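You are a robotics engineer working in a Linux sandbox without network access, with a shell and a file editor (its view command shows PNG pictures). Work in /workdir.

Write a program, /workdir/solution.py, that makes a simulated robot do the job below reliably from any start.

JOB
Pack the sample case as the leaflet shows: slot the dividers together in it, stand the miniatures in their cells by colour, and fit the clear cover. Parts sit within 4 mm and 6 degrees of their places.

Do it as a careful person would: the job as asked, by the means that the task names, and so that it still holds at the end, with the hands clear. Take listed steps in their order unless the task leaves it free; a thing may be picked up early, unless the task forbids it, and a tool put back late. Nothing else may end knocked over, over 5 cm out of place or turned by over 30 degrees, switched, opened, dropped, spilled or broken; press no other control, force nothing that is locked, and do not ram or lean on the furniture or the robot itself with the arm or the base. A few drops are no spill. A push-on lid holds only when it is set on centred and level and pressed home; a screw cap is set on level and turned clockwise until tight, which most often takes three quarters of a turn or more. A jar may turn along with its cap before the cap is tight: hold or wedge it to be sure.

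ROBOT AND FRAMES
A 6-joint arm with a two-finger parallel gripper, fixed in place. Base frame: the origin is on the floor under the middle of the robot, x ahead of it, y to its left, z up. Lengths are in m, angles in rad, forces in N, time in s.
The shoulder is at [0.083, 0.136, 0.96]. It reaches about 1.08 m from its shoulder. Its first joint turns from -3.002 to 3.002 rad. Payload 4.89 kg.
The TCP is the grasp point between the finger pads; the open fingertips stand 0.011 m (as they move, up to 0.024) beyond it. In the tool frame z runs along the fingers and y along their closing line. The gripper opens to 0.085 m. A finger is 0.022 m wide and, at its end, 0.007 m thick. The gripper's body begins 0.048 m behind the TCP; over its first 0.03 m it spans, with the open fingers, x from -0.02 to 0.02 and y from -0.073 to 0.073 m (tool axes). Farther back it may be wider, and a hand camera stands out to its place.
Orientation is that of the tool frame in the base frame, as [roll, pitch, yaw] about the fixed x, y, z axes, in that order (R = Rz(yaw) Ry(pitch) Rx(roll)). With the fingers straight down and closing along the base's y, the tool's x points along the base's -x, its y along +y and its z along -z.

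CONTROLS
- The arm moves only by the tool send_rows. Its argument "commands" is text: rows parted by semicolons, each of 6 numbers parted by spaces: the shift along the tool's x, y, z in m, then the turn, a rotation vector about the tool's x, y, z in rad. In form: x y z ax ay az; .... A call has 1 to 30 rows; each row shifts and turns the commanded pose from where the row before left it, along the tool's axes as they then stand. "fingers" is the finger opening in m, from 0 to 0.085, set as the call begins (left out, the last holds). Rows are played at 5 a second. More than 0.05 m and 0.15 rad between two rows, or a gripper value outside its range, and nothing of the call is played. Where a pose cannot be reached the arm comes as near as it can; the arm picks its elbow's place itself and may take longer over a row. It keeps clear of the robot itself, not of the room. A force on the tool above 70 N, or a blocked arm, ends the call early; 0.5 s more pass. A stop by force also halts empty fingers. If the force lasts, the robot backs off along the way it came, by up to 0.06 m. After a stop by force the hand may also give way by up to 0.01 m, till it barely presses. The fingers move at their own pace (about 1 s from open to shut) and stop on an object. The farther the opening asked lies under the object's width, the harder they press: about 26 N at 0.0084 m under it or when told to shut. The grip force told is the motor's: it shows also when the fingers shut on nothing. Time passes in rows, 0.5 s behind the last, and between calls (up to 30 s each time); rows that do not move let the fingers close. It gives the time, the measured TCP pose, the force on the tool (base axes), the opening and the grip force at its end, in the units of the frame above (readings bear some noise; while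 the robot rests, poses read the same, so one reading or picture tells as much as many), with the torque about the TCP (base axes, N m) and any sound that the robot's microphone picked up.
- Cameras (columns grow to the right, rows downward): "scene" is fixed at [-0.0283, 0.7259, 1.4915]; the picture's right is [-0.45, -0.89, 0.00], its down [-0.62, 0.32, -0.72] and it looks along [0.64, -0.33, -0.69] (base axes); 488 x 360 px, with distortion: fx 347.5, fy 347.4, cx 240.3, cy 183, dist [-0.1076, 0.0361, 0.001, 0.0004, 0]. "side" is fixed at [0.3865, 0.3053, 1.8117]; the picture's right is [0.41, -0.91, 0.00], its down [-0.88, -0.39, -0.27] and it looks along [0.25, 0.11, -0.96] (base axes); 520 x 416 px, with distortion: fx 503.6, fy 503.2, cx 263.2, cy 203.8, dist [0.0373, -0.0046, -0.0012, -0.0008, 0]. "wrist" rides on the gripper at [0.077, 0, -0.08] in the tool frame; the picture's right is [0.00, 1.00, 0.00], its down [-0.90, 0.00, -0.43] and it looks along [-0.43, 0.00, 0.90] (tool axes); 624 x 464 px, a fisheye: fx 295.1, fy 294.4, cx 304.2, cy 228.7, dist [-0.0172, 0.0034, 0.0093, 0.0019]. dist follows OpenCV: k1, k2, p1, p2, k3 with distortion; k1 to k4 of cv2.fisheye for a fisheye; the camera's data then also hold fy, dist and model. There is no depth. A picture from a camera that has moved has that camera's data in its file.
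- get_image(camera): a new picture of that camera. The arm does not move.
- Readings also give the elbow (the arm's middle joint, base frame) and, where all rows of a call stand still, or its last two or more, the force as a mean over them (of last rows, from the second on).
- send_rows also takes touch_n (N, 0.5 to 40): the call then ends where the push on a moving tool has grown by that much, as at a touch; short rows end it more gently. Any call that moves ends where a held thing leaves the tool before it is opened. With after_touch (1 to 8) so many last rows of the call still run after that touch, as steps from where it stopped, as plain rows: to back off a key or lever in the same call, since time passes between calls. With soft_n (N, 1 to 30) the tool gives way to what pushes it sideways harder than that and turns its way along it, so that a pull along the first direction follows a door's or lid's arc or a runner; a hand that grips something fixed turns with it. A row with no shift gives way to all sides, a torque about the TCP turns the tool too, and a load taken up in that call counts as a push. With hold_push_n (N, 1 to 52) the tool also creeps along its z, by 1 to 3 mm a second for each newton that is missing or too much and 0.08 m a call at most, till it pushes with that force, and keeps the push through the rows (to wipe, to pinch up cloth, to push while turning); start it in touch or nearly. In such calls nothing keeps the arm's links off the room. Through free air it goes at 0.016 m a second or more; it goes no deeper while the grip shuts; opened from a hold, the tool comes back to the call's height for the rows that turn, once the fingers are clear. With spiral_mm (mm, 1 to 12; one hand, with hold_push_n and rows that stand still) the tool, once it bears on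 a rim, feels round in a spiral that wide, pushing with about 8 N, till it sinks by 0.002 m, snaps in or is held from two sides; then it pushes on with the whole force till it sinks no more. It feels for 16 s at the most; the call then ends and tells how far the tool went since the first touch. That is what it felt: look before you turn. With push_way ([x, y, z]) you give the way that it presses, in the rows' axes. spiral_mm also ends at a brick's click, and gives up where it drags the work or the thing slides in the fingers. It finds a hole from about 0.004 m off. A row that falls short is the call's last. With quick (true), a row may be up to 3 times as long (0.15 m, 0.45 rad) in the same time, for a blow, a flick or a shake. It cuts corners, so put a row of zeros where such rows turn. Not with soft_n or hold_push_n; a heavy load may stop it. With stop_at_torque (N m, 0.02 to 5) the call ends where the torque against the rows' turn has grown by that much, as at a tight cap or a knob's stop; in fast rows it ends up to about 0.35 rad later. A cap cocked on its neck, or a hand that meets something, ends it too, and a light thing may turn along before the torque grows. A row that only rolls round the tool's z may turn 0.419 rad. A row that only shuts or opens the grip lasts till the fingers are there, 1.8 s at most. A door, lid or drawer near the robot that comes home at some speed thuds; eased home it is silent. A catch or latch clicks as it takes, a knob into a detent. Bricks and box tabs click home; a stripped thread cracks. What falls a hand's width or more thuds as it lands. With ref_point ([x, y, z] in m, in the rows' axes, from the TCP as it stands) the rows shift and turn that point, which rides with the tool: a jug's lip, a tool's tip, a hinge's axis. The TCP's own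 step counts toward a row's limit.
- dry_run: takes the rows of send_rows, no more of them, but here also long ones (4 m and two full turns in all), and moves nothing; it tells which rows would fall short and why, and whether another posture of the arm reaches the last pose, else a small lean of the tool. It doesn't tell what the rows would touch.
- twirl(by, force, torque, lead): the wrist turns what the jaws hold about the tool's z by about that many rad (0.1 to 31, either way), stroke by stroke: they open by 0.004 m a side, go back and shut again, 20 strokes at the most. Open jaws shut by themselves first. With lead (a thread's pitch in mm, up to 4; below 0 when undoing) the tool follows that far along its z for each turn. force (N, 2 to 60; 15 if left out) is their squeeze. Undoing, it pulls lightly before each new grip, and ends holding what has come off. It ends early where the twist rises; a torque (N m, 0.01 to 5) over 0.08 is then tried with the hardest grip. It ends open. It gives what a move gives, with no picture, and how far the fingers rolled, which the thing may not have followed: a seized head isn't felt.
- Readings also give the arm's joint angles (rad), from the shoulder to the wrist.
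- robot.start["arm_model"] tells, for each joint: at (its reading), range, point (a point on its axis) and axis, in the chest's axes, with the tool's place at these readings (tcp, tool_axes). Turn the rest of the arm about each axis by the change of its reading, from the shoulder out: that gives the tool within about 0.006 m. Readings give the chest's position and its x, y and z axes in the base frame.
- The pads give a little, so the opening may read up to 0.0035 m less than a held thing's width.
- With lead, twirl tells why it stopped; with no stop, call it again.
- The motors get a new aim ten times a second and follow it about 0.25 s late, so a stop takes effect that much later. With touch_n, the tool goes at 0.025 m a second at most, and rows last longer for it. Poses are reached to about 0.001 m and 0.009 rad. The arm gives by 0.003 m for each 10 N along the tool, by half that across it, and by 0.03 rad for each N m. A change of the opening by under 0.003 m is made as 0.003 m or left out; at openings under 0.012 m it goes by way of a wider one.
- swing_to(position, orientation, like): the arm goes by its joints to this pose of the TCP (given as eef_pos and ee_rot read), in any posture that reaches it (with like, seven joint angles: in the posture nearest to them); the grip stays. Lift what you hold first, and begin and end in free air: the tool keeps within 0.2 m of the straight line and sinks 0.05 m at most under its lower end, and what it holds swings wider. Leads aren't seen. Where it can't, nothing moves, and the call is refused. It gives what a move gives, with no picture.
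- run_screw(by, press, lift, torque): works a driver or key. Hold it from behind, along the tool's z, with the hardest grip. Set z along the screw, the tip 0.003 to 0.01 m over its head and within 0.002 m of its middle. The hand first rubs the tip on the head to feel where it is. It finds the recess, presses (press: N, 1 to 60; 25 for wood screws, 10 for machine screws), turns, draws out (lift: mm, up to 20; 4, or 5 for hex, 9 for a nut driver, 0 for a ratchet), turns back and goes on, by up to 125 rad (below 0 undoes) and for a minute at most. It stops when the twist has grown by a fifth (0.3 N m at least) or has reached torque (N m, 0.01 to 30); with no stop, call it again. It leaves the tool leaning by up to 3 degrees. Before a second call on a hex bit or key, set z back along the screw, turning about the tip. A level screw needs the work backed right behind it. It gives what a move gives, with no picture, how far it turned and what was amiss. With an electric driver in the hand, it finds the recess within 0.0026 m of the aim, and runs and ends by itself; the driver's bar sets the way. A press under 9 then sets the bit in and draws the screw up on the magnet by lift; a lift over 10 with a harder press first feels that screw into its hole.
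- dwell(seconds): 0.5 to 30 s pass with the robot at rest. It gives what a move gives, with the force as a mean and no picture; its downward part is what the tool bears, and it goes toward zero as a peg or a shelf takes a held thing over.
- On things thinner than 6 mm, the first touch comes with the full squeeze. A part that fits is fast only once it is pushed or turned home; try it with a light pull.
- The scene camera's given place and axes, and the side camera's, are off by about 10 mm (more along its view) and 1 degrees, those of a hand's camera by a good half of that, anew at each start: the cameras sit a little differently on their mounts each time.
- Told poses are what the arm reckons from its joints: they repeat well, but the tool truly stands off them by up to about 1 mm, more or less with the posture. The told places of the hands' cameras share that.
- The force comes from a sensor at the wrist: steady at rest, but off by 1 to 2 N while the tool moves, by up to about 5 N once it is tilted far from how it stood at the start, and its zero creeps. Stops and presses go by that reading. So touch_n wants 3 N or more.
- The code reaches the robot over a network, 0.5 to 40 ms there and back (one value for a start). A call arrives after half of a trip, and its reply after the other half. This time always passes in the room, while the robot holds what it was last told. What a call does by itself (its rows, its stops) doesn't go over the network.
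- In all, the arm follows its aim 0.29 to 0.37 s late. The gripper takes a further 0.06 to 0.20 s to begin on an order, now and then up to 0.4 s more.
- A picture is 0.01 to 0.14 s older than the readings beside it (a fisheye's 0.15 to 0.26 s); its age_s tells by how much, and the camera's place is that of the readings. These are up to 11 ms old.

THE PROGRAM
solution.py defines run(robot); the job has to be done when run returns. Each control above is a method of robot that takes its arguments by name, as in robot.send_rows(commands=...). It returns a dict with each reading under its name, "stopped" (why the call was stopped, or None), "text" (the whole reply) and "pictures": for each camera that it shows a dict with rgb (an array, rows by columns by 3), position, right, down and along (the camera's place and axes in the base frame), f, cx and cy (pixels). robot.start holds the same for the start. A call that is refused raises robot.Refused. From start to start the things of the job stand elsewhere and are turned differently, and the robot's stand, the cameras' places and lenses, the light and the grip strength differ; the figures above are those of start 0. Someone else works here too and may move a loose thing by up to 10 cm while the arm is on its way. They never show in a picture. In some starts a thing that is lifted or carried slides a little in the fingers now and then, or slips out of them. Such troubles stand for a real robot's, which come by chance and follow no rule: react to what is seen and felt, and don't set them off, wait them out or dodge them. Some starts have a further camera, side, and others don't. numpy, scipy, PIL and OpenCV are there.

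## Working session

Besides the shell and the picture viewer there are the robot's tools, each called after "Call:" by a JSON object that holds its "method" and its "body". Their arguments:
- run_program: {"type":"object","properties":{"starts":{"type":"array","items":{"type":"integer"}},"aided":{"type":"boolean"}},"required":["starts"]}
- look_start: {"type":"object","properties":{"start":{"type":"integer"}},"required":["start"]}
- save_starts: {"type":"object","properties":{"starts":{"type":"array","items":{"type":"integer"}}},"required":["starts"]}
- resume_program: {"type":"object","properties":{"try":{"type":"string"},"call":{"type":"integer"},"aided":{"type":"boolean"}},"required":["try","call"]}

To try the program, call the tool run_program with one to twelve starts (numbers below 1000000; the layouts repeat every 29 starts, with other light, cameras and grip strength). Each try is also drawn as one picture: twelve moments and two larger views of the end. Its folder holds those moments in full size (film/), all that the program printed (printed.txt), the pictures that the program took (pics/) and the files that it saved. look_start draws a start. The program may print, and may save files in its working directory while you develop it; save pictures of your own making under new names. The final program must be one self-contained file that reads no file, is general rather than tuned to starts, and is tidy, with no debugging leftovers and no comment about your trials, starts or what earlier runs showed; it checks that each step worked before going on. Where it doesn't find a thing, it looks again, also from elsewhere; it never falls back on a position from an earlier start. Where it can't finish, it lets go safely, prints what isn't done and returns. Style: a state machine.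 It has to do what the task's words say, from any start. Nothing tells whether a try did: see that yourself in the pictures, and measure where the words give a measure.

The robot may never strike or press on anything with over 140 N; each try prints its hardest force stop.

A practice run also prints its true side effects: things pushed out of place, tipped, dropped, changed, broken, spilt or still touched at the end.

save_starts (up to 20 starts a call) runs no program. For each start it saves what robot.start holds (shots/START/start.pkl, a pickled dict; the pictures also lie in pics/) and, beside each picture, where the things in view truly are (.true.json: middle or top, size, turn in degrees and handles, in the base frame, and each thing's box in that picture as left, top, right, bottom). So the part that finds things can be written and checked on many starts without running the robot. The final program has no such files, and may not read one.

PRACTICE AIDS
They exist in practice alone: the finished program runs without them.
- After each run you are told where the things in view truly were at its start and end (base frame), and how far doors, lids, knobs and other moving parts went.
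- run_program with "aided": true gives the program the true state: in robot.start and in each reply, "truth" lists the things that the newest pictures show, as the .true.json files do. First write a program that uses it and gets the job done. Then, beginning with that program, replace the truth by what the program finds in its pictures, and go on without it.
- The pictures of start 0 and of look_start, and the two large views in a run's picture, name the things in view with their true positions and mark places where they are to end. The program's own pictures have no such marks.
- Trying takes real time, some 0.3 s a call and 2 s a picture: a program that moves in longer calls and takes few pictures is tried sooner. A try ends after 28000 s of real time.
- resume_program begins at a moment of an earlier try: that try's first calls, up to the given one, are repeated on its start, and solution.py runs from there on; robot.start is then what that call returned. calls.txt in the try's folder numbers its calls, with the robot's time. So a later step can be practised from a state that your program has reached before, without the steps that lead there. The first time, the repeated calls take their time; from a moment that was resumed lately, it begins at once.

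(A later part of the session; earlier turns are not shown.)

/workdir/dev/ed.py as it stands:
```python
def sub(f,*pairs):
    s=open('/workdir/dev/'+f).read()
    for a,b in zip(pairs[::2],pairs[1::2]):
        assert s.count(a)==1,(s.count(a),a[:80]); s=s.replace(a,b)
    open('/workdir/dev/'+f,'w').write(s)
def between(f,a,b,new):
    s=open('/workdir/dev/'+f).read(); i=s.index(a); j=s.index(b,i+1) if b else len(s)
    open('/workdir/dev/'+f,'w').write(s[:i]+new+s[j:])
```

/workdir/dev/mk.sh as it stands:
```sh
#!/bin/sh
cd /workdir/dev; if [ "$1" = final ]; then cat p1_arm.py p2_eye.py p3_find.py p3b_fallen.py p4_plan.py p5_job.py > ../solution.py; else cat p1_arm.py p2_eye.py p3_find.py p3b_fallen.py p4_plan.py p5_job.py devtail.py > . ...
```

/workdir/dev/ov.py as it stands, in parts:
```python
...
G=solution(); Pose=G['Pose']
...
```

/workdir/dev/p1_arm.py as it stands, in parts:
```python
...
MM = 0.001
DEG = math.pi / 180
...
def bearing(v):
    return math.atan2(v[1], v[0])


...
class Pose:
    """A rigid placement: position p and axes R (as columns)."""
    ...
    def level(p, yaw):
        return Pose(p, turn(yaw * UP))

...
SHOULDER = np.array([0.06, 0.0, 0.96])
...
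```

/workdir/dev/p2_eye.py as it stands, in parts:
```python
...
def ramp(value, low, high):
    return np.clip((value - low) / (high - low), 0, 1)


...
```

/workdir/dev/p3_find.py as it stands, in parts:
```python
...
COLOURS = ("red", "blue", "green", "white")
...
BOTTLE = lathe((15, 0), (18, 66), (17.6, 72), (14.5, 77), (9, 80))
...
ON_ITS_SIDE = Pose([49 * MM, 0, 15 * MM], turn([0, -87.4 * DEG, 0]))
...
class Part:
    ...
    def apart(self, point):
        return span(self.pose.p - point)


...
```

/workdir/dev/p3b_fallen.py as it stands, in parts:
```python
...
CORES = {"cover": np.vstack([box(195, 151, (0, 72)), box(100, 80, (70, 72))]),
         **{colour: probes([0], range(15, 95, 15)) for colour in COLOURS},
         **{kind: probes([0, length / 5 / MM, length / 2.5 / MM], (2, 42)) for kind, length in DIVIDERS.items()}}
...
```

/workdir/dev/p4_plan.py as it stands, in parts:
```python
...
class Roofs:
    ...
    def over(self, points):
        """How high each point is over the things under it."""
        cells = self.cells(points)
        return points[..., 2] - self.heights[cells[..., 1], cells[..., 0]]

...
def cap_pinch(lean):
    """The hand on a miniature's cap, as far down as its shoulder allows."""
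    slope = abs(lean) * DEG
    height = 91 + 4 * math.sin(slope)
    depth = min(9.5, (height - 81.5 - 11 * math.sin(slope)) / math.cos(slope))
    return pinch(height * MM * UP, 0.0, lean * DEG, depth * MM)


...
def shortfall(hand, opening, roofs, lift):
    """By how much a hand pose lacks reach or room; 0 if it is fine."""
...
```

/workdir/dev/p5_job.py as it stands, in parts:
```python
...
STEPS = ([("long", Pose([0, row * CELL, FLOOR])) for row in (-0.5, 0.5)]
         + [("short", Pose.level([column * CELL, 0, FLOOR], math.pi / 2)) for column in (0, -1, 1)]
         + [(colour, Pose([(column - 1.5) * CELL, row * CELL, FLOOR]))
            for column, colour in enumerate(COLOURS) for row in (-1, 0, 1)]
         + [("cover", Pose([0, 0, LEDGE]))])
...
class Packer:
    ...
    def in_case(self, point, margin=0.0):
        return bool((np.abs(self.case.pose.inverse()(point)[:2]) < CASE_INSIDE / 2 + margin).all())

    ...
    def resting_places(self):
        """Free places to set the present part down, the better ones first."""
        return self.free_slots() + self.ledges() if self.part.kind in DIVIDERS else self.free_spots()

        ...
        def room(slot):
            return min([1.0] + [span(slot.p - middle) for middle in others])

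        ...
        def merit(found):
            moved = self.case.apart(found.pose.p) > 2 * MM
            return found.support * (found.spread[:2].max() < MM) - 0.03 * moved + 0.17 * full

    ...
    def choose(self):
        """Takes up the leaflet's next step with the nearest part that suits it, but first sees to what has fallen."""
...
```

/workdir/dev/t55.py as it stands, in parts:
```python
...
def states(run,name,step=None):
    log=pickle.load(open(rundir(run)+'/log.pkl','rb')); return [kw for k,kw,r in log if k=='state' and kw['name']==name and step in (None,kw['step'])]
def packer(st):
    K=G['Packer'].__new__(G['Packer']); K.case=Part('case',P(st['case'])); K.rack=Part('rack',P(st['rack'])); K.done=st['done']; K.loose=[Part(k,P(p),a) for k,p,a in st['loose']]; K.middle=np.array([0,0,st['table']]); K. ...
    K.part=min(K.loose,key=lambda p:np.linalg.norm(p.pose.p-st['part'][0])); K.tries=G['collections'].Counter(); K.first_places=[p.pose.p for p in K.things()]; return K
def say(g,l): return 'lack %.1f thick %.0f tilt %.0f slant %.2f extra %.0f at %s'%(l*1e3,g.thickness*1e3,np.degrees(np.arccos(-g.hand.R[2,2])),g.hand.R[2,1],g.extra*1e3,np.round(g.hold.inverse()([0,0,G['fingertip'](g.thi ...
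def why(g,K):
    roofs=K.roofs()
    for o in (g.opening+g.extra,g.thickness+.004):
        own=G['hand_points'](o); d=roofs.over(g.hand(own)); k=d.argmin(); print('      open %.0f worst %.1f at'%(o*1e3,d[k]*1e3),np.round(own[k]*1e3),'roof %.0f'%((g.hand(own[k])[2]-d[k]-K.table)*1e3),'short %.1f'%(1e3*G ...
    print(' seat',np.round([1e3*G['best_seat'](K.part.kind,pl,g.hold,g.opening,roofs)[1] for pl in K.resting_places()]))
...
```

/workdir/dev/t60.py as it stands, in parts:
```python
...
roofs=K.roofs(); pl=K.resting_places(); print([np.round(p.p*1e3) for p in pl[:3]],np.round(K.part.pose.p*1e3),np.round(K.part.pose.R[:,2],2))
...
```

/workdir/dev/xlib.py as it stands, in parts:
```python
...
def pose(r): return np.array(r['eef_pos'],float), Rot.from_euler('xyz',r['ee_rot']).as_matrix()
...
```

Call:
{"method": "run_program", "body": {"starts": [23,62,63,64,65,66]}}

```text
start 23: the program ran to its end; ended at 1221 s after 647 calls; force stops 0; side effects: none; picture: runs/029_start23/film.png
truly, at the start (base frame, m): sample case middle [0.632, 0.396, 0.767], turned -38.0 degrees; long divider middle [0.87, 0.304, 0.768], turned -45.0 degrees; long divider middle [0.891, 0.326, 0.768], turned -45.0 degrees; short divider middle [0.806, 0.241, 0.768], turned -45.0 degrees; short divider middle [0.827, 0.262, 0.768], turned -45.0 degrees; short divider middle [0.848, 0.283, 0.768], turned -45.0 degrees; red miniature middle [0.439, 0.657, 0.789], turned 176.0 degrees; red miniature middle [0.244, 0.639, 0.789], turned 46.0 degrees; red miniature middle [0.521, 0.548, 0.789], turned -60.0 degrees; blue miniature middle [0.167, 0.639, 0.789], turned 45.0 degrees; blue miniature middle [0.242, 0.539, 0.789], turned 0.0 degrees; blue miniature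 middle [0.511, 0.706, 0.789], turned -49.0 degrees; green miniature middle [0.293, 0.695, 0.789], turned 60.0 degrees; green miniature middle [0.547, 0.619, 0.789], turned 39.0 degrees; green miniature middle [0.45, 0.428, 0.789], turned 97.0 degrees; white miniature middle [0.496, 0.83, 0.789], turned -45.0 degrees
truly, at the end (base frame, m): sample case middle [0.633, 0.397, 0.767], turned -37.0 degrees; long divider middle [0.62, 0.38, 0.77], turned -37.0 degrees; long divider middle [0.647, 0.414, 0.77], turned -37.0 degrees; short divider middle [0.633, 0.397, 0.77], turned 53.0 degrees; short divider middle [0.598, 0.424, 0.77], turned 52.0 degrees; short divider middle [0.668, 0.37, 0.77], turned 52.0 degrees; red miniature middle [0.581, 0.436, 0.797], turned 139.0 degrees; red miniature middle [0.608, 0.473, 0.797], turned -11.0 degrees; red miniature middle [0.556, 0.404, 0.797], turned -88.0 degrees; blue miniature middle [0.643, 0.447, 0.797], turned -1.0 degrees; blue miniature middle [0.616, 0.411, 0.797], turned -136.0 degrees; blue miniature middle [0.589, 0.376, 0.797], turned -74.0 degrees; green miniature middle [0.679, 0.42, 0.797], turned 11.0 degrees; green miniature middle [0.652, 0.385, 0.797], turned 10.0 degrees; green miniature middle [0.624, 0.349, 0.797], turned 71.0 degrees; white miniature middle [0.714, 0.392, 0.797], turned -68.0 degrees
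drops {7: 0.26, 8: 0.2, 9: 0.32, 15: 0.59, 16: 0.27}
The case is packed and covered.
MB 488 calls 647 pics 158 real 1089 repeats {'carry0': 2, 'carry1': 2, 'carry2': 2, 'carry3': 2, 'carry4': 2, 'approach7': 2, 'take7': 3, 'carry7': 2, 'choose7': 4, 'size_up_miniature7': 2, 'approach8': 2, 'take8': 2, 'carry8': 2, 'choose8': 2, 'approach9': 2, 'take9': 3, 'carry9': 2, 'choose9': 3, 'approach15': 2, 'take15': 3, 'carry15': 2, 'choose15': 3, 'approach16': 3, 'take16': 4, 'carry16': 2, 'survey16': 2, 'take_stock16': 2, 'inspect16': 2, 'choose16': 6, 'size_up_miniature16': 2, 'plan_rescue16': 2, 'set_aside16': 2}

start 62: the program ran to its end; ended at 1122 s after 607 calls; force stops 0; side effects: miniature white was dropped, not set down; miniature green was dropped, not set down; miniature red was dropped, not set down; picture: runs/029_start62/film.png
truly, at the start (base frame, m): sample case middle [0.654, 0.435, 0.767], turned -99.0 degrees; long divider middle [0.87, 0.304, 0.768], turned -45.0 degrees; long divider middle [0.891, 0.325, 0.768], turned -45.0 degrees; short divider middle [0.806, 0.24, 0.768], turned -45.0 degrees; short divider middle [0.827, 0.262, 0.768], turned -45.0 degrees; short divider middle [0.849, 0.283, 0.768], turned -45.0 degrees; red miniature middle [0.436, 0.623, 0.789], turned -122.0 degrees; red miniature middle [0.288, 0.667, 0.789], turned 13.0 degrees; red miniature middle [0.46, 0.54, 0.789], turned -134.0 degrees; blue miniature middle [0.233, 0.587, 0.789], turned -94.0 degrees; blue miniature middle [0.309, 0.487, 0.789], turned -40.0 degrees; blue miniature middle [0.516, 0.659, 0.789], turned -79.0 degrees; green miniature middle [0.415, 0.717, 0.789], turned 19.0 degrees; green miniature middle [0.565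, 0.576, 0.789], turned 71.0 degrees; green miniature middle [0.481, 0.372, 0.789], turned -53.0 degrees; white miniature middle [0.524, 0.735, 0.789], turned -137.0 degrees
truly, at the end (base frame, m): sample case middle [0.655, 0.436, 0.767], turned -99.0 degrees; long divider middle [0.633, 0.44, 0.77], turned 81.0 degrees; long divider middle [0.677, 0.433, 0.77], turned 81.0 degrees; short divider middle [0.648, 0.393, 0.77], turned -9.0 degrees; short divider middle [0.656, 0.437, 0.77], turned -9.0 degrees; short divider middle [0.662, 0.479, 0.77], turned -9.0 degrees; red miniature middle [0.666, 0.502, 0.797], turned -145.0 degrees; red miniature middle [0.71, 0.495, 0.797], turned -38.0 degrees; red miniature middle [0.624, 0.509, 0.797], turned 85.0 degrees; blue miniature middle [0.704, 0.452, 0.797], turned -146.0 degrees; blue miniature middle [0.659, 0.46, 0.797], turned -76.0 degrees; blue miniature middle [0.616, 0.466, 0.797], turned -98.0 degrees; green miniature middle [0.653, 0.415, 0.797], turned -24.0 degrees; green miniature middle [0.609, 0.423, 0.797], turned 43.0 degrees; green miniature middle [0.697, 0.409, 0.797], turned 82.0 degrees; white miniature middle [0.69, 0.365, 0.797], turned -173.0 degrees
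drops {5: 0.34, 9: 0.17, 11: 0.4, 13: 0.28, 15: 0.26}
The case is packed and covered.
MB 418 calls 607 pics 137 real 1012 repeats {'carry0': 2, 'carry1': 2, 'carry2': 2, 'carry3': 2, 'carry4': 2, 'approach5': 2, 'take5': 4, 'carry5': 2, 'choose5': 4, 'size_up_miniature5': 2, 'plan_rescue5': 2, 'set_aside5': 2, 'approach9': 2, 'take9': 2, 'carry9': 2, 'choose9': 2, 'approach11': 2, 'take11': 3, 'carry11': 2, 'choose11': 3, 'approach13': 2, 'take13': 3, 'carry13': 2, 'choose13': 3, 'approach15': 2, 'take15': 3, 'carry15': 2, 'choose15': 3}

start 63: the program ran to its end; ended at 1143 s after 607 calls; force stops 0; side effects: miniature red was dropped, not set down; miniature green was dropped, not set down; miniature red was dropped, not set down; miniature green was dropped, not set down; picture: runs/029_start63/film.png
truly, at the start (base frame, m): sample case middle [0.509, 0.453, 0.767], turned 42.0 degrees; long divider middle [0.799, 0.375, 0.768], turned -45.0 degrees; long divider middle [0.82, 0.396, 0.768], turned -45.0 degrees; short divider middle [0.735, 0.311, 0.768], turned -45.0 degrees; short divider middle [0.757, 0.332, 0.768], turned -45.0 degrees; short divider middle [0.778, 0.354, 0.768], turned -46.0 degrees; red miniature middle [0.334, 0.699, 0.789], turned 156.0 degrees; red miniature middle [0.193, 0.729, 0.789], turned -53.0 degrees; red miniature middle [0.441, 0.616, 0.789], turned 101.0 degrees; blue miniature middle [0.179, 0.61, 0.789], turned -49.0 degrees; blue miniature middle [0.24, 0.536, 0.789], turned 161.0 degrees; blue miniature middle [0.409, 0.776, 0.789], turned -137.0 degrees; green miniature middle [0.259, 0.781, 0.789], turned -124.0 degrees; green miniature middle [0.521, 0.641, 0.789], turned -133.0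 degrees; green miniature middle [0.335, 0.544, 0.789], turned 66.0 degrees; white miniature middle [0.35, 0.862, 0.789], turned -31.0 degrees
truly, at the end (base frame, m): sample case middle [0.509, 0.453, 0.767], turned 42.0 degrees; long divider middle [0.523, 0.437, 0.77], turned 42.0 degrees; long divider middle [0.494, 0.47, 0.77], turned 42.0 degrees; short divider middle [0.509, 0.453, 0.77], turned -49.0 degrees; short divider middle [0.476, 0.424, 0.77], turned -48.0 degrees; short divider middle [0.541, 0.483, 0.77], turned -48.0 degrees; red miniature middle [0.461, 0.41, 0.797], turned 112.0 degrees; red miniature middle [0.431, 0.442, 0.797], turned -88.0 degrees; red miniature middle [0.489, 0.378, 0.797], turned 69.0 degrees; blue miniature middle [0.463, 0.471, 0.797], turned -172.0 degrees; blue miniature middle [0.523, 0.405, 0.797], turned 116.0 degrees; blue miniature middle [0.494, 0.44, 0.797], turned -175.0 degrees; green miniature middle [0.496, 0.502, 0.797], turned -154.0 degrees; green miniature middle [0.527, 0.468, 0.797], turned 56.0 degrees; green miniature middle [0.555, 0.436, 0.797], turned 30.0 degrees; white miniature middle [0.529, 0.531, 0.797], turned -61.0 degrees
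drops {6: 0.22, 7: 0.17, 10: 0.2, 11: 0.31, 13: 0.25}
The case is packed and covered.
MB 424 calls 607 pics 138 real 1001 repeats {'carry0': 2, 'carry1': 2, 'carry2': 2, 'carry3': 2, 'carry4': 2, 'approach6': 2, 'take6': 2, 'carry6': 2, 'choose6': 2, 'approach7': 2, 'take7': 4, 'carry7': 2, 'choose7': 4, 'size_up_miniature7': 2, 'plan_rescue7': 2, 'set_aside7': 2, 'approach10': 3, 'choose10': 4, 'take10': 3, 'carry10': 2, 'approach11': 2, 'take11': 4, 'carry11': 2, 'choose11': 4, 'size_up_miniature11': 2, 'plan_rescue11': 2, 'set_aside11': 2, 'approach13': 2, 'take13': 2, 'carry13': 2, 'choose13': 2}

start 64: the program ran to its end; ended at 983 s after 501 calls; force stops 0; side effects: none; picture: runs/029_start64/film.png
truly, at the start (base frame, m): sample case middle [0.673, 0.43, 0.767], turned 128.0 degrees; long divider middle [0.87, 0.304, 0.768], turned -45.0 degrees; long divider middle [0.891, 0.325, 0.768], turned -45.0 degrees; short divider middle [0.806, 0.24, 0.768], turned -45.0 degrees; short divider middle [0.827, 0.262, 0.768], turned -45.0 degrees; short divider middle [0.849, 0.283, 0.768], turned -45.0 degrees; red miniature middle [0.385, 0.638, 0.789], turned 55.0 degrees; red miniature middle [0.274, 0.661, 0.789], turned -14.0 degrees; red miniature middle [0.494, 0.553, 0.789], turned -57.0 degrees; blue miniature middle [0.235, 0.55, 0.789], turned -52.0 degrees; blue miniature middle [0.289, 0.494, 0.789], turned 129.0 degrees; blue miniature middle [0.571, 0.756, 0.789], turned 60.0 degrees; green miniature middle [0.31, 0.756, 0.789], turned 137.0 degrees; green miniature middle [0.607, 0.575, 0.789], turned -125.0 degrees; green miniature middle [0.386, 0.462, 0.789], turned -95.0 degrees; white miniature middle [0.502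, 0.714, 0.789], turned 61.0 degrees
truly, at the end (base frame, m): sample case middle [0.674, 0.43, 0.767], turned 130.0 degrees; long divider middle [0.657, 0.417, 0.77], turned -51.0 degrees; long divider middle [0.691, 0.444, 0.77], turned -51.0 degrees; short divider middle [0.702, 0.396, 0.77], turned 39.0 degrees; short divider middle [0.674, 0.43, 0.77], turned 40.0 degrees; short divider middle [0.647, 0.464, 0.77], turned 39.0 degrees; red miniature middle [0.385, 0.638, 0.789], turned 55.0 degrees; red miniature middle [0.274, 0.661, 0.789], turned -14.0 degrees; red miniature middle [0.548, 0.307, 0.789], turned 68.0 degrees; blue miniature middle [0.235, 0.55, 0.789], turned -52.0 degrees; blue miniature middle [0.289, 0.494, 0.789], turned 129.0 degrees; blue miniature middle [0.571, 0.756, 0.789], turned 60.0 degrees; green miniature middle [0.31, 0.756, 0.789], turned 137.0 degrees; green miniature middle [0.607, 0.575, 0.789], turned -125.0 degrees; green miniature middle [0.386, 0.462, 0.789], turned -95.0 degrees; white miniature middle [0.502, 0.714, 0.789], turned 61.0 degrees
drops {5: 0.37, 6: 0.96, 11: 0.19, 12: 0.45, 16: 0.2}
Cannot finish: too many tries to pick up what has fallen
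Not in place: red miniature, red miniature, red miniature, blue miniature, blue miniature, blue miniature, green miniature, green miniature, green miniature, white miniature, white miniature, white miniature, cover
MB 432 calls 501 pics 105 real 835 repeats {'carry0': 2, 'carry1': 2, 'carry2': 2, 'carry3': 2, 'carry4': 2, 'take5': 17, 'recover5': 2, 'survey5': 2, 'take_stock5': 2, 'inspect5': 2, 'choose5': 17, 'size_up_miniature5': 17, 'plan_rescue5': 16, 'set_aside5': 16}

start 65: the program ran to its end; ended at 1447 s after 733 calls; force stops 0; side effects: miniature red was dropped, not set down; miniature green was dropped, not set down; miniature blue was dropped, not set down; miniature white was dropped, not set down; picture: runs/029_start65/film.png
truly, at the start (base frame, m): sample case middle [0.69, 0.529, 0.767], turned 110.0 degrees; long divider middle [0.907, 0.408, 0.768], turned -45.0 degrees; long divider middle [0.926, 0.431, 0.768], turned -45.0 degrees; short divider middle [0.841, 0.346, 0.768], turned -45.0 degrees; short divider middle [0.863, 0.368, 0.768], turned -45.0 degrees; short divider middle [0.884, 0.389, 0.768], turned -45.0 degrees; red miniature middle [0.526, 0.706, 0.789], turned -13.0 degrees; red miniature middle [0.298, 0.67, 0.789], turned 6.0 degrees; red miniature middle [0.463, 0.655, 0.789], turned -115.0 degrees; blue miniature middle [0.226, 0.723, 0.789], turned -80.0 degrees; blue miniature middle [0.419, 0.594, 0.789], turned 78.0 degrees; blue miniature middle [0.536, 0.787, 0.789], turned -25.0 degrees; green miniature middle [0.327, 0.836, 0.789], turned -2.0 degrees; green miniature middle [0.593, 0.739, 0.789], turned 68.0 degrees; green miniature middle [0.491, 0.436, 0.789], turned -164.0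 degrees; white miniature middle [0.442, 0.836, 0.789], turned -13.0 degrees
truly, at the end (base frame, m): sample case middle [0.692, 0.53, 0.767], turned 111.0 degrees; long divider middle [0.671, 0.522, 0.77], turned 111.0 degrees; long divider middle [0.712, 0.538, 0.77], turned 111.0 degrees; short divider middle [0.707, 0.489, 0.77], turned 21.0 degrees; short divider middle [0.692, 0.53, 0.77], turned 21.0 degrees; short divider middle [0.676, 0.57, 0.77], turned 21.0 degrees; red miniature middle [0.626, 0.576, 0.797], turned -33.0 degrees; red miniature middle [0.709, 0.607, 0.797], turned -28.0 degrees; red miniature middle [0.668, 0.591, 0.797], turned 109.0 degrees; blue miniature middle [0.725, 0.568, 0.797], turned -121.0 degrees; blue miniature middle [0.643, 0.535, 0.797], turned 55.0 degrees; blue miniature middle [0.685, 0.551, 0.797], turned -32.0 degrees; green miniature middle [0.741, 0.526, 0.797], turned -72.0 degrees; green miniature middle [0.7, 0.509, 0.797], turned 26.0 degrees; green miniature middle [0.66, 0.493, 0.797], turned -173.0 degrees; white miniature middle [0.756, 0.483, 0.797], turned -111.0 degrees
drops {6: 0.35, 9: 0.23, 13: 0.4, 14: 0.32, 16: 0.38}
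The case is packed and covered.
MB 513 calls 733 pics 175 real 1222 repeats {'carry0': 2, 'carry1': 2, 'carry2': 2, 'carry3': 2, 'carry4': 2, 'approach6': 2, 'take6': 4, 'carry6': 2, 'choose6': 5, 'size_up_miniature6': 3, 'plan_rescue6': 2, 'set_aside6': 2, 'approach9': 2, 'take9': 4, 'carry9': 2, 'choose9': 6, 'size_up_miniature9': 4, 'plan_rescue9': 2, 'set_aside9': 2, 'approach13': 2, 'take13': 4, 'carry13': 2, 'choose13': 4, 'size_up_miniature13': 2, 'plan_rescue13': 2, 'set_aside13': 2, 'approach14': 2, 'take14': 3, 'carry14': 2, 'choose14': 3, 'approach16': 2, 'take16': 4, 'carry16': 2, 'survey16': 2, 'take_stock16': 2, 'inspect16': 2, 'choose16': 5, 'size_up_miniature16': 2, 'plan_rescue16': 2, 'set_aside16': 2}

start 66: the program ran to its end; ended at 1057 s after 578 calls; force stops 0; side effects: miniature red was dropped, not set down; miniature green was dropped, not set down; miniature white was dropped, not set down; miniature white was dropped, not set down; picture: runs/029_start66/film.png
truly, at the start (base frame, m): sample case middle [0.728, 0.364, 0.767], turned 108.0 degrees; long divider middle [0.94, 0.233, 0.768], turned -45.0 degrees; long divider middle [0.962, 0.255, 0.768], turned -45.0 degrees; short divider middle [0.877, 0.17, 0.768], turned -45.0 degrees; short divider middle [0.898, 0.191, 0.768], turned -45.0 degrees; short divider middle [0.919, 0.212, 0.768], turned -45.0 degrees; red miniature middle [0.46, 0.444, 0.789], turned 173.0 degrees; red miniature middle [0.327, 0.616, 0.789], turned -1.0 degrees; red miniature middle [0.577, 0.3, 0.789], turned -115.0 degrees; blue miniature middle [0.248, 0.548, 0.789], turned 132.0 degrees; blue miniature middle [0.333, 0.427, 0.789], turned -127.0 degrees; blue miniature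 middle [0.606, 0.615, 0.789], turned 0.0 degrees; green miniature middle [0.425, 0.686, 0.789], turned -131.0 degrees; green miniature middle [0.661, 0.526, 0.789], turned -70.0 degrees; green miniature middle [0.508, 0.395, 0.789], turned -91.0 degrees; white miniature middle [0.559, 0.663, 0.789], turned 82.0 degrees
truly, at the end (base frame, m): sample case middle [0.727, 0.364, 0.767], turned 108.0 degrees; long divider middle [0.707, 0.357, 0.77], turned 108.0 degrees; long divider middle [0.749, 0.371, 0.77], turned 108.0 degrees; short divider middle [0.741, 0.322, 0.77], turned 18.0 degrees; short divider middle [0.728, 0.364, 0.77], turned 18.0 degrees; short divider middle [0.715, 0.406, 0.77], turned 18.0 degrees; red miniature middle [0.709, 0.427, 0.797], turned 140.0 degrees; red miniature middle [0.75, 0.441, 0.797], turned -106.0 degrees; red miniature middle [0.664, 0.414, 0.797], turned -129.0 degrees; blue miniature middle [0.764, 0.4, 0.797], turned 79.0 degrees; blue miniature middle [0.722, 0.384, 0.797], turned -167.0 degrees; blue miniature middle [0.679, 0.372, 0.797], turned -30.0 degrees; green miniature middle [0.777, 0.358, 0.797], turned -175.0 degrees; green miniature middle [0.735, 0.344, 0.797], turned -93.0 degrees; green miniature middle [0.692, 0.33, 0.797], turned -112.0 degrees; white miniature middle [0.79, 0.315, 0.797], turned -14.0 degrees
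drops {6: 0.21, 7: 0.25, 11: 0.35, 15: 0.41, 16: 0.29}
The case is packed and covered.
MB 426 calls 578 pics 133 real 974 repeats {'carry0': 2, 'carry1': 2, 'carry2': 2, 'carry3': 2, 'carry4': 2, 'approach6': 2, 'take6': 2, 'carry6': 2, 'choose6': 2, 'approach7': 2, 'take7': 3, 'carry7': 2, 'choose7': 3, 'approach10': 2, 'choose10': 2, 'approach11': 2, 'take11': 2, 'carry11': 2, 'choose11': 2, 'approach15': 3, 'choose15': 4, 'take15': 3, 'carry15': 2, 'approach16': 2, 'take16': 3, 'carry16': 2, 'choose16': 3}
```

```bash
cd /workdir/dev; cat f.sh; grep -v "^  #\|PIC" ../runs/029_start64/notes.txt | awk '/STATE recover/{f=1} f' | cut -c1-170 | head -90
```

```text
#!/bin/sh
# usage: f.sh run step : the gist of one step
awk -v s="$2" '/^STATE/{on=($3==s)} on' /workdir/runs/$1/notes.txt | grep -E "STATE|fallen|grasp|INJECT|stopped|ease_down|'fingers': 0.0}|heard" | sed -e 's/stopped in row \([0-9]*\): the force on the tool changed.*/TOUCH r\1/' -e "s/{'touch_n': \([0-9.]*\)}/t\1/" -e 's/  */ /g' -e 's/^STATE \([a-z_]*\).*/@\1/' | cut -c1-110 | awk '/^@/{printf "%s ",$0; next} {print}'
STATE recover 5 red
STATE survey 5 red
STATE take_stock 5 red
    fit [] 0.83 943 [0.3 1.3 0.  0.  0.  7.6] sp [0.12 0.12]
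    fit [] 0.83 943 [0.3 1.3 0.  0.  0.  7.6] sp [0.12 0.12]
    fit cover 0.77 879 [  0.9  -1.8   1.9 -12.    3.    0.5] sp [0.16 0.16]
    minis [('g', (22.9, 65.4)), ('w', (-79.3, -93.3)), ('g', (-197.0, -48.3))] 10
    minis [('g', (22.3, 63.1)), ('w', (-77.7, -91.4)), ('g', (-197.3, -48.3))] 9
    fallen red 0.76 cap [418. 537. 765.] mid [456. 522. 758.] tilt 87
    fallen white 0.51 cap [400. 687. 772.] mid [417. 655. 758.] tilt 87
STATE inspect 5 red
    fit [] 0.94 1624 [0.2 0.2 0.  0.  0.  1.5] sp [0.05 0.05]
    fit [] 0.94 1624 [0.2 0.2 0.  0.  0.  1.5] sp [0.05 0.05]
    minis [] 0
    minis [] 0
    minis [] 0
STATE choose 5 red
STATE size_up_miniature 5 red
    minis [('g', (-69.6, -59.5)), ('w', (47.8, -105.3)), ('r', (-71.0, 114.9))] 4
    minis [('g', (-68.8, -60.4)), ('w', (47.7, -103.3)), ('r', (-71.3, 112.5))] 4
    fallen red 0.83 cap [420. 537. 765.] mid [455. 522. 758.] tilt 87
STATE plan_rescue 5 red
    grasp lack 0.0 thick 34 tilt 40 phi 50 slant -0.26 extra 0 at [-1. -0. 51.]
STATE take 5 red
STATE set_aside 5 red
    ease_down -> 0.1 mm
STATE choose 5 red
STATE size_up_miniature 5 white
    minis [('r', (-30.9, -17.4)), ('w', (85.4, 57.3)), ('r', (-141.8, 5.1))] 4
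    minis [('r', (-33.4, -17.2)), ('w', (85.4, 55.0)), ('r', (-140.0, 4.9))] 4
    fallen white 0.72 cap [402. 691. 765.] mid [417. 655. 758.] tilt 87
STATE plan_rescue 5 white
    grasp lack 0.0 thick 18 tilt 3 phi 90 slant 0.00 extra 0 at [-9. -0. 95.]
STATE take 5 white
STATE set_aside 5 white
    ease_down -> -2.3 mm
STATE choose 5 white
STATE size_up_miniature 5 white
    minis [('g', (-87.4, -83.4)), ('r', (-89.0, 92.1)), ('w', (29.7, -129.0))] 4
    minis [('g', (-87.2, -81.2)), ('r', (-87.9, 92.5)), ('w', (29.0, -126.6))] 4
    fallen white 0.71 cap [450. 515. 758.] mid [476. 546. 758.] tilt 87
STATE plan_rescue 5 white
    grasp lack 0.0 thick 34 tilt 3 phi 90 slant 0.00 extra 0 at [-7. -0. 52.]
STATE take 5 white
STATE set_aside 5 white
    ease_down -> -0.0 mm
STATE choose 5 white
STATE size_up_miniature 5 white
    minis [('g', (-87.9, -83.3)), ('r', (-89.3, 91.0)), ('w', (29.9, -128.8))] 4
    minis [('g', (-86.0, -82.7)), ('r', (-89.0, 89.4)), ('w', (31.3, -126.4))] 4
    fallen white 0.71 cap [450. 512. 758.] mid [475. 544. 758.] tilt 87
STATE plan_rescue 5 white
    grasp lack 0.0 thick 34 tilt 3 phi 90 slant 0.00 extra 0 at [-7. -0. 52.]
STATE take 5 white
STATE set_aside 5 white
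    ease_down -> -0.2 mm
STATE choose 5 white
STATE size_up_miniature 5 white
    minis [('g', (-87.6, -83.1)), ('r', (-89.2, 92.5)), ('w', (29.4, -129.0))] 4
    minis [('g', (-84.4, -83.6)), ('r', (-89.0, 88.4)), ('w', (27.8, -127.4))] 4
    fallen white 0.72 cap [450. 512. 765.] mid [475. 545. 758.] tilt 87
STATE plan_rescue 5 white
    grasp lack 0.0 thick 34 tilt 3 phi 90 slant 0.00 extra 0 at [-7. -0. 52.]
STATE take 5 white
STATE set_aside 5 white
    ease_down -> -0.4 mm
STATE choose 5 white
STATE size_up_miniature 5 white
    minis [('g', (-87.3, -83.2)), ('r', (-89.1, 91.9)), ('w', (29.5, -128.7))] 4
    minis [('g', (-87.1, -81.6)), ('r', (-87.3, 91.0)), ('w', (28.9, -126.8))] 4
    fallen white 0.71 cap [450. 515. 765.] mid [475. 545. 758.] tilt 87
STATE plan_rescue 5 white
    grasp lack 0.0 thick 34 tilt 3 phi 90 slant 0.00 extra 0 at [-7. -0. 52.]
STATE take 5 white
STATE set_aside 5 white
    ease_down -> 0.0 mm
STATE choose 5 white
STATE size_up_miniature 5 white
    minis [('g', (-87.5, -83.0)), ('r', (-89.2, 91.2)), ('w', (29.4, -128.9))] 4
    minis [('g', (-86.0, -83.0)), ('r', (-88.9, 89.7)), ('w', (31.0, -126.4))] 4
    fallen white 0.73 cap [450. 512. 758.] mid [475. 545. 758.] tilt 87
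STATE plan_rescue 5 white
    grasp lack 0.0 thick 34 tilt 3 phi 90 slant 0.00 extra 0 at [-7. -0. 52.]
STATE take 5 white
STATE set_aside 5 white
    ease_down -> -0.3 mm
STATE choose 5 white
STATE size_up_miniature 5 white
    minis [('g', (-87.8, -82.8)), ('r', (-89.6, 92.9)), ('w', (29.5, -129.0))] 4
    minis [('g', (-84.5, -83.8)), ('r', (-89.4, 89.1)), ('w', (27.7, -127.0))] 4
```

View /workdir/runs/029_start64/film.png

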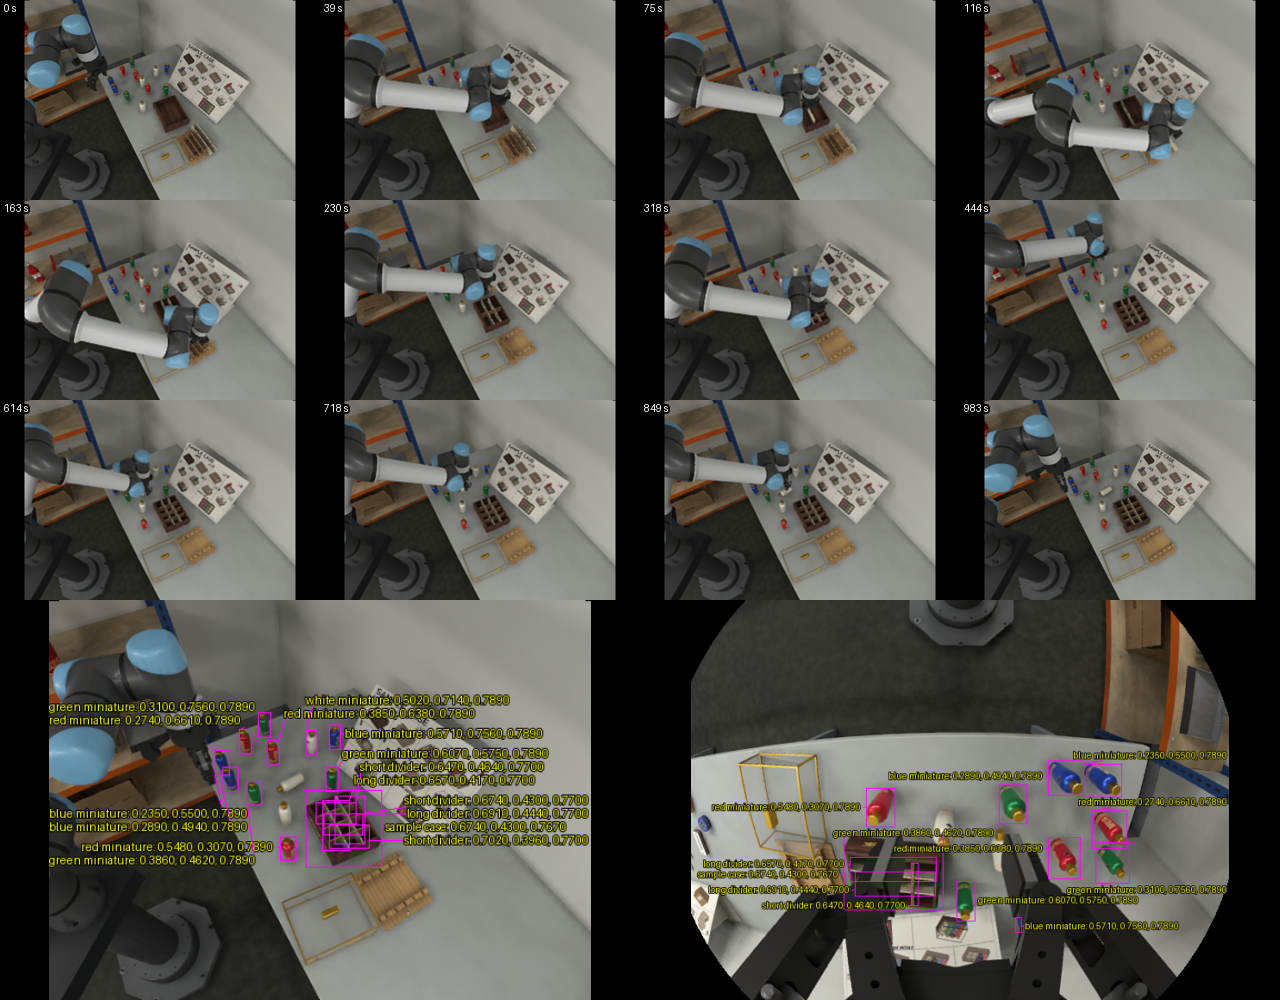

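```bash
cd /workdir/dev; cat t60.py; cat > t64.py <<'EOF'
from t55 import *
S=states('029_start64','plan_rescue',5)
for st in S[1:4]:
    K=packer(st); K.first_places=[P(p).p for p in [st['case']]]+[P(p).p for k,p,a in states('029_start64','read_rack')[0]['loose']]
    print(K.part.kind,np.round(K.part.middle*1e3),np.round(K.part.pose.R[:,2],2))
    pl=K.resting_places()
    for p in pl:
        g,l=G['best_grasp'](K.part,[p],K.roofs()); print('  place',np.round(p.p*1e3),np.round(p.R[:,2],2),say(g,l), 'follow %.1f'%(1e3*G['shortfall'](p@G['cap_pinch'](-50),0.06,K.roofs(),0.04)) if p.R[2,2]<0.5 else ''); 
        if p is pl[0]: why(g,K)
EOF
python3 t64.py
```

```text
from t55 import *
run=sys.argv[1]; st=states(run,'plan_rescue',int(sys.argv[2]))[int(sys.argv[3])]; K=packer(st)
S=states(run,'choose')[0]; K.first_places=[S['case'][0]]+[p[0] for k,p,a in S['loose'] if k not in('long','short')]
roofs=K.roofs(); pl=K.resting_places(); print([np.round(p.p*1e3) for p in pl[:3]],np.round(K.part.pose.p*1e3),np.round(K.part.pose.R[:,2],2))
rows=[]
for c,g in G['grasps'](K.part):
    phi=np.degrees(np.arccos(-g.hold.R[2,2]))
    if phi<62:
        l=max(G['shortfall'](g.hand,o,roofs,.04) for o in (g.opening,g.thickness+.004))
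        if l<0.1: rows.append((l,phi,g))
for l,phi,g in sorted(rows,key=lambda r:r[0])[:5]: print('phi %.0f'%phi,say(g,l),np.round(G['posture'](g.hand),2)); why(g,K)
for p in pl[3:]: print(np.round(p.p*1e3),np.round(p.R[:,2],2),G['shortfall'](p@G['cap_pinch'](-50),.06,roofs,.04),np.round(G['posture'](p@G['cap_pinch'](-50)),2))
white [417. 655. 758.] [-0.41  0.91  0.05]
  place [475. 545. 741.] [0. 0. 1.] lack 12.6 thick 18 tilt 37 slant 0.00 extra 0 at [-5. -0. 90.] 
      open 31 worst -11.6 at [ 40. -40. -75.] roof 80 short 12.6      open 22 worst -11.6 at [ 40. -40. -75.] roof 80 short 12.6 seat [ 0.  0.  0. 31. 27. 43. 40.]
  place [492. 593. 741.] [0. 0. 1.] lack 12.6 thick 18 tilt 37 slant 0.00 extra 0 at [-5. -0. 90.] 
  place [364. 552. 741.] [0. 0. 1.] lack 12.6 thick 18 tilt 37 slant 0.00 extra 0 at [-5. -0. 90.] 
  place [504. 584. 756.] [-0.6  -0.8   0.05] lack 0.0 thick 18 tilt 3 slant 0.00 extra 0 at [-9. -0. 95.] follow 30.6
  place [514. 516. 756.] [-0.8   0.6   0.05] lack 0.0 thick 18 tilt 17 slant 0.00 extra 0 at [-8. -0. 92.] follow 30.6
  place [351. 599. 756.] [ 0.28 -0.96  0.05] lack 0.0 thick 18 tilt 3 slant 0.00 extra 0 at [-9. -0. 95.] follow 39.9
  place [436. 575. 756.] [ 0.8  -0.6   0.05] lack 0.0 thick 18 tilt 3 slant 0.00 extra 0 at [-9. -0. 95.] follow 39.9
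white [476. 546. 758.] [-0.61 -0.79  0.05]
  place [475. 545. 741.] [0. 0. 1.] lack 30.6 thick 18 tilt 37 slant 0.00 extra 0 at [-5. -0. 90.] 
      open 31 worst -29.6 at [ 40.  13. -75.] roof 98 short 30.6      open 22 worst -29.6 at [ 40.  13. -75.] roof 98 short 30.6 seat [ 0.  0.  0. 30. 27. 43. 31.]
  place [492. 593. 741.] [0. 0. 1.] lack 30.6 thick 18 tilt 37 slant 0.00 extra 0 at [-5. -0. 90.] 
  place [364. 552. 741.] [0. 0. 1.] lack 30.6 thick 18 tilt 37 slant 0.00 extra 0 at [-5. -0. 90.] 
  place [504. 584. 756.] [-0.6  -0.8   0.05] lack 0.0 thick 34 tilt 3 slant 0.00 extra 0 at [-7. -0. 52.] follow 29.7
  place [514. 516. 756.] [-0.8   0.6   0.05] lack 0.0 thick 34 tilt 3 slant 0.00 extra 0 at [-7. -0. 52.] follow 30.6
  place [351. 599. 756.] [ 0.28 -0.96  0.05] lack 0.0 thick 34 tilt 3 slant 0.00 extra 0 at [-7. -0. 52.] follow 39.9
  place [436. 575. 756.] [ 0.8  -0.6   0.05] lack 0.0 thick 34 tilt 3 slant 0.00 extra 0 at [-7. -0. 52.] follow 39.9
white [475. 544. 758.] [-0.6  -0.8   0.05]
  place [475. 545. 741.] [0. 0. 1.] lack 29.8 thick 18 tilt 37 slant 0.00 extra 0 at [-5. -0. 90.] 
      open 31 worst -28.8 at [ 20.  17. -61.] roof 98 short 29.8      open 22 worst -28.8 at [ 20.  17. -61.] roof 98 short 29.8 seat [ 0.  0.  0. 31. 27. 43. 31.]
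  place [492. 593. 741.] [0. 0. 1.] lack 29.8 thick 18 tilt 37 slant 0.00 extra 0 at [-5. -0. 90.] 
  place [364. 552. 741.] [0. 0. 1.] lack 29.8 thick 18 tilt 37 slant 0.00 extra 0 at [-5. -0. 90.] 
  place [504. 584. 756.] [-0.6  -0.8   0.05] lack 0.0 thick 34 tilt 3 slant 0.00 extra 0 at [-7. -0. 52.] follow 30.6
  place [514. 516. 756.] [-0.8   0.6   0.05] lack 0.0 thick 34 tilt 3 slant 0.00 extra 0 at [-7. -0. 52.] follow 30.6
  place [351. 599. 756.] [ 0.28 -0.96  0.05] lack 0.0 thick 34 tilt 3 slant 0.00 extra 0 at [-7. -0. 52.] follow 39.9
  place [436. 575. 756.] [ 0.8  -0.6   0.05] lack 0.0 thick 34 tilt 3 slant 0.00 extra 0 at [-7. -0. 52.] follow 39.9
```

```bash
cd /workdir/dev; cat > e.py <<'EOF'
from ed import *
between('p5_job.py','        places = []\n        for _ in range(3):','    # ------------------------------------------------------------ moving','''        places = []
        for _ in range(16):
            spot = spots[merit.argmax()]
            merit[np.linalg.norm(spots - spot, axis=1) < 0.04] -= 0.04
            places.append(Pose.level(spot, bearing(spot - SHOULDER)))
        lying = [place @ Pose.level((0, 0, 0), yaw * DEG) @ ON_ITS_SIDE for yaw in (0, 30, -30, 60, -60, 90, -90)
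                 for place in places if self.part.kind in COLOURS]
        return places[:3] + [pose for pose in lying if roofs.over(pose(BOTTLE * [1.4, 1.4, 1.3])).min() > -0.015
                             and shortfall(pose @ cap_pinch(-50), 0.06, roofs, 0.04) < MM][:4]

''')
between('p5_job.py','    def choose(self):','        if self.part.kind == "cover":\n            return self.size_up_cover','''    def choose(self):
        """Takes up the leaflet's next step with the handiest part for it, unless something fallen is in the way."""
        self.step = min(set(range(len(STEPS))) - self.done, default=None)
        if self.step is None:
            return None
        in_the_way = [part for part in self.loose
                      if part.astray and (part.kind not in COLOURS or self.in_case(part.middle, 0.04))]
        suitable = in_the_way or [part for part in self.loose if part.kind == STEPS[self.step][0]]
        if not suitable:
            return self.survey
        self.part = min(suitable, key=lambda part: (part.astray, part.apart(self.place.p)))
        if not self.part.astray:
            return self.approach
''')
EOF
python3 e.py; ./mk.sh; sed -i 's/^for st in S\[1:4\]/for st in S[0:3]/' t64.py; python3 t64.py
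```

```text
1986 ../solution.py
red [455. 522. 758.] [-0.93  0.37  0.05]
  place [546. 308. 741.] [0. 0. 1.] lack 0.0 thick 34 tilt 40 slant -0.26 extra 0 at [-1. -0. 51.] 
      open 51 worst 2.9 at [11. 34. 20.] roof 0 short 0.0      open 38 worst 3.0 at [11. 27. 22.] roof 0 short 0.0 seat [ 0.  0.  0.  0.  0.  0. 18.]
  place [473. 508. 741.] [0. 0. 1.] lack 0.0 thick 34 tilt 40 slant -0.26 extra 0 at [-1. -0. 51.] 
  place [364. 552. 741.] [0. 0. 1.] lack 0.0 thick 34 tilt 40 slant -0.26 extra 0 at [-1. -0. 51.] 
  place [587. 334. 756.] [-0.84 -0.53  0.05] lack 0.0 thick 34 tilt 3 slant 0.00 extra 0 at [-7. -0. 52.] follow 0.0
  place [648. 308. 756.] [-0.88 -0.46  0.05] lack 0.0 thick 34 tilt 3 slant 0.00 extra 0 at [-7. -0. 52.] follow 0.0
  place [587. 334. 756.] [-0.84 -0.53  0.05] lack 0.0 thick 34 tilt 3 slant 0.00 extra 0 at [-7. -0. 52.] follow 0.0
  place [477. 476. 756.] [-0.66 -0.75  0.05] lack 0.0 thick 31 tilt 31 slant -0.26 extra 0 at [-2. -0. 21.] follow 0.0
white [417. 655. 758.] [-0.41  0.91  0.05]
  place [475. 545. 741.] [0. 0. 1.] lack 12.6 thick 18 tilt 37 slant 0.00 extra 0 at [-5. -0. 90.] 
      open 31 worst -11.6 at [ 40. -40. -75.] roof 80 short 12.6      open 22 worst -11.6 at [ 40. -40. -75.] roof 80 short 12.6 seat [0. 0. 0. 0. 0. 0. 0.]
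  place [492. 593. 741.] [0. 0. 1.] lack 12.6 thick 18 tilt 37 slant 0.00 extra 0 at [-5. -0. 90.] 
  place [364. 552. 741.] [0. 0. 1.] lack 12.6 thick 18 tilt 37 slant 0.00 extra 0 at [-5. -0. 90.] 
  place [477. 476. 756.] [-0.66 -0.75  0.05] lack 0.0 thick 18 tilt 17 slant 0.00 extra 0 at [-8. -0. 92.] follow 0.0
  place [455. 487. 756.] [-0.2  -0.98  0.05] lack 0.0 thick 18 tilt 17 slant 0.00 extra 0 at [-8. -0. 92.] follow 0.0
  place [518. 361. 756.] [-0.98 -0.18  0.05] lack 0.0 thick 18 tilt 17 slant 0.00 extra 0 at [-8. -0. 92.] follow 0.0
  place [578. 524. 756.] [-0.98  0.2   0.05] lack 0.0 thick 18 tilt 17 slant 0.00 extra 0 at [-8. -0. 92.] follow 0.0
white [476. 546. 758.] [-0.61 -0.79  0.05]
  place [475. 545. 741.] [0. 0. 1.] lack 30.6 thick 18 tilt 37 slant 0.00 extra 0 at [-5. -0. 90.] 
      open 31 worst -29.6 at [ 40.  13. -75.] roof 98 short 30.6      open 22 worst -29.6 at [ 40.  13. -75.] roof 98 short 30.6 seat [0. 0. 0. 0. 0. 0. 0.]
  place [492. 593. 741.] [0. 0. 1.] lack 30.6 thick 18 tilt 37 slant 0.00 extra 0 at [-5. -0. 90.] 
  place [364. 552. 741.] [0. 0. 1.] lack 30.6 thick 18 tilt 37 slant 0.00 extra 0 at [-5. -0. 90.] 
  place [477. 476. 756.] [-0.66 -0.75  0.05] lack 0.0 thick 31 tilt 31 slant -0.26 extra 0 at [-2. -0. 21.] follow 0.0
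  place [455. 487. 756.] [-0.2  -0.98  0.05] lack 0.0 thick 18 tilt 3 slant 0.00 extra 0 at [-9. -0. 95.] follow 0.0
  place [518. 361. 756.] [-0.98 -0.18  0.05] lack 0.0 thick 34 tilt 3 slant 0.00 extra 0 at [-7. -0. 52.] follow 0.0
  place [578. 524. 756.] [-0.98  0.2   0.05] lack 0.0 thick 34 tilt 3 slant 0.00 extra 0 at [-7. -0. 52.] follow 0.0
```

```bash
cd /workdir/dev; cat > e.py <<'EOF'
from ed import *
between('p5_job.py','        places = []\n        for _ in range(16):','    # ------------------------------------------------------------ moving','''        places = []
        for _ in range(16):
            spot = spots[merit.argmax()]
            merit -= 0.1 * ramp(np.linalg.norm(spots - spot, axis=1), 0.06, 0.0)
            places.append(Pose.level(spot, bearing(spot - SHOULDER)))
        if self.part.kind not in COLOURS:
            return places[:3]
        lying = [place @ Pose.level((0, 0, 0), yaw * DEG) @ ON_ITS_SIDE
                 for yaw in (0, 30, -30, 60, -60, 90, -90) for place in places]
        rooms = roofs.room(np.array([pose(CORES[self.part.kind]) for pose in lying])).min(axis=1)
        return places[:3] + [pose for pose, room in zip(lying, rooms)
                             if room > 0.035 and shortfall(pose @ cap_pinch(-50), 0.06, roofs, 0.04) < MM][:4]

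''')
EOF
python3 e.py; ./mk.sh; python3 t64.py | cut -c1-130
```

```text
1989 ../solution.py
red [455. 522. 758.] [-0.93  0.37  0.05]
  place [546. 308. 741.] [0. 0. 1.] lack 0.0 thick 34 tilt 40 slant -0.26 extra 0 at [-1. -0. 51.] 
      open 51 worst 2.9 at [11. 34. 20.] roof 0 short 0.0      open 38 worst 3.0 at [11. 27. 22.] roof 0 short 0.0 seat [ 0.  0.  
  place [473. 508. 741.] [0. 0. 1.] lack 0.0 thick 34 tilt 40 slant -0.26 extra 0 at [-1. -0. 51.] 
  place [364. 552. 741.] [0. 0. 1.] lack 0.0 thick 34 tilt 40 slant -0.26 extra 0 at [-1. -0. 51.] 
  place [587. 334. 756.] [-0.84 -0.53  0.05] lack 0.0 thick 34 tilt 3 slant 0.00 extra 0 at [-7. -0. 52.] follow 0.0
  place [477. 476. 756.] [-0.66 -0.75  0.05] lack 0.0 thick 31 tilt 31 slant -0.26 extra 0 at [-2. -0. 21.] follow 0.0
  place [569. 351. 756.] [-0.46 -0.88  0.05] lack 0.0 thick 34 tilt 3 slant 0.00 extra 0 at [-7. -0. 52.] follow 0.0
  place [517. 369. 756.] [-0.4  -0.92  0.05] lack 0.0 thick 34 tilt 3 slant 0.00 extra 0 at [-7. -0. 52.] follow 0.0
white [417. 655. 758.] [-0.41  0.91  0.05]
  place [475. 545. 741.] [0. 0. 1.] lack 12.6 thick 18 tilt 37 slant 0.00 extra 0 at [-5. -0. 90.] 
      open 31 worst -11.6 at [ 40. -40. -75.] roof 80 short 12.6      open 22 worst -11.6 at [ 40. -40. -75.] roof 80 short 12.6 s
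  place [364. 552. 741.] [0. 0. 1.] lack 12.6 thick 18 tilt 37 slant 0.00 extra 0 at [-5. -0. 90.] 
  place [496. 606. 741.] [0. 0. 1.] lack 12.6 thick 18 tilt 37 slant 0.00 extra 0 at [-5. -0. 90.] 
  place [477. 476. 756.] [-0.66 -0.75  0.05] lack 0.0 thick 18 tilt 17 slant 0.00 extra 0 at [-8. -0. 92.] follow 0.0
  place [455. 487. 756.] [-0.2  -0.98  0.05] lack 0.0 thick 18 tilt 17 slant 0.00 extra 0 at [-8. -0. 92.] follow 0.0
  place [518. 361. 756.] [-0.98 -0.18  0.05] lack 0.0 thick 18 tilt 17 slant 0.00 extra 0 at [-8. -0. 92.] follow 0.0
  place [419. 717. 756.] [ 0.51 -0.86  0.05] lack 0.0 thick 18 tilt 17 slant 0.00 extra 0 at [-8. -0. 92.] follow 0.0
white [476. 546. 758.] [-0.61 -0.79  0.05]
  place [475. 545. 741.] [0. 0. 1.] lack 30.6 thick 18 tilt 37 slant 0.00 extra 0 at [-5. -0. 90.] 
      open 31 worst -29.6 at [ 40.  13. -75.] roof 98 short 30.6      open 22 worst -29.6 at [ 40.  13. -75.] roof 98 short 30.6 s
  place [364. 552. 741.] [0. 0. 1.] lack 30.6 thick 18 tilt 37 slant 0.00 extra 0 at [-5. -0. 90.] 
  place [496. 606. 741.] [0. 0. 1.] lack 30.6 thick 18 tilt 37 slant 0.00 extra 0 at [-5. -0. 90.] 
  place [477. 476. 756.] [-0.66 -0.75  0.05] lack 0.0 thick 31 tilt 31 slant -0.26 extra 0 at [-2. -0. 21.] follow 0.0
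  place [455. 487. 756.] [-0.2  -0.98  0.05] lack 0.0 thick 18 tilt 3 slant 0.00 extra 0 at [-9. -0. 95.] follow 0.0
  place [518. 361. 756.] [-0.98 -0.18  0.05] lack 0.0 thick 34 tilt 3 slant 0.00 extra 0 at [-7. -0. 52.] follow 0.0
  place [419. 717. 756.] [ 0.51 -0.86  0.05] lack 0.0 thick 32 tilt 28 slant 0.00 extra 0 at [-6. -0. 31.] follow 0.0
```

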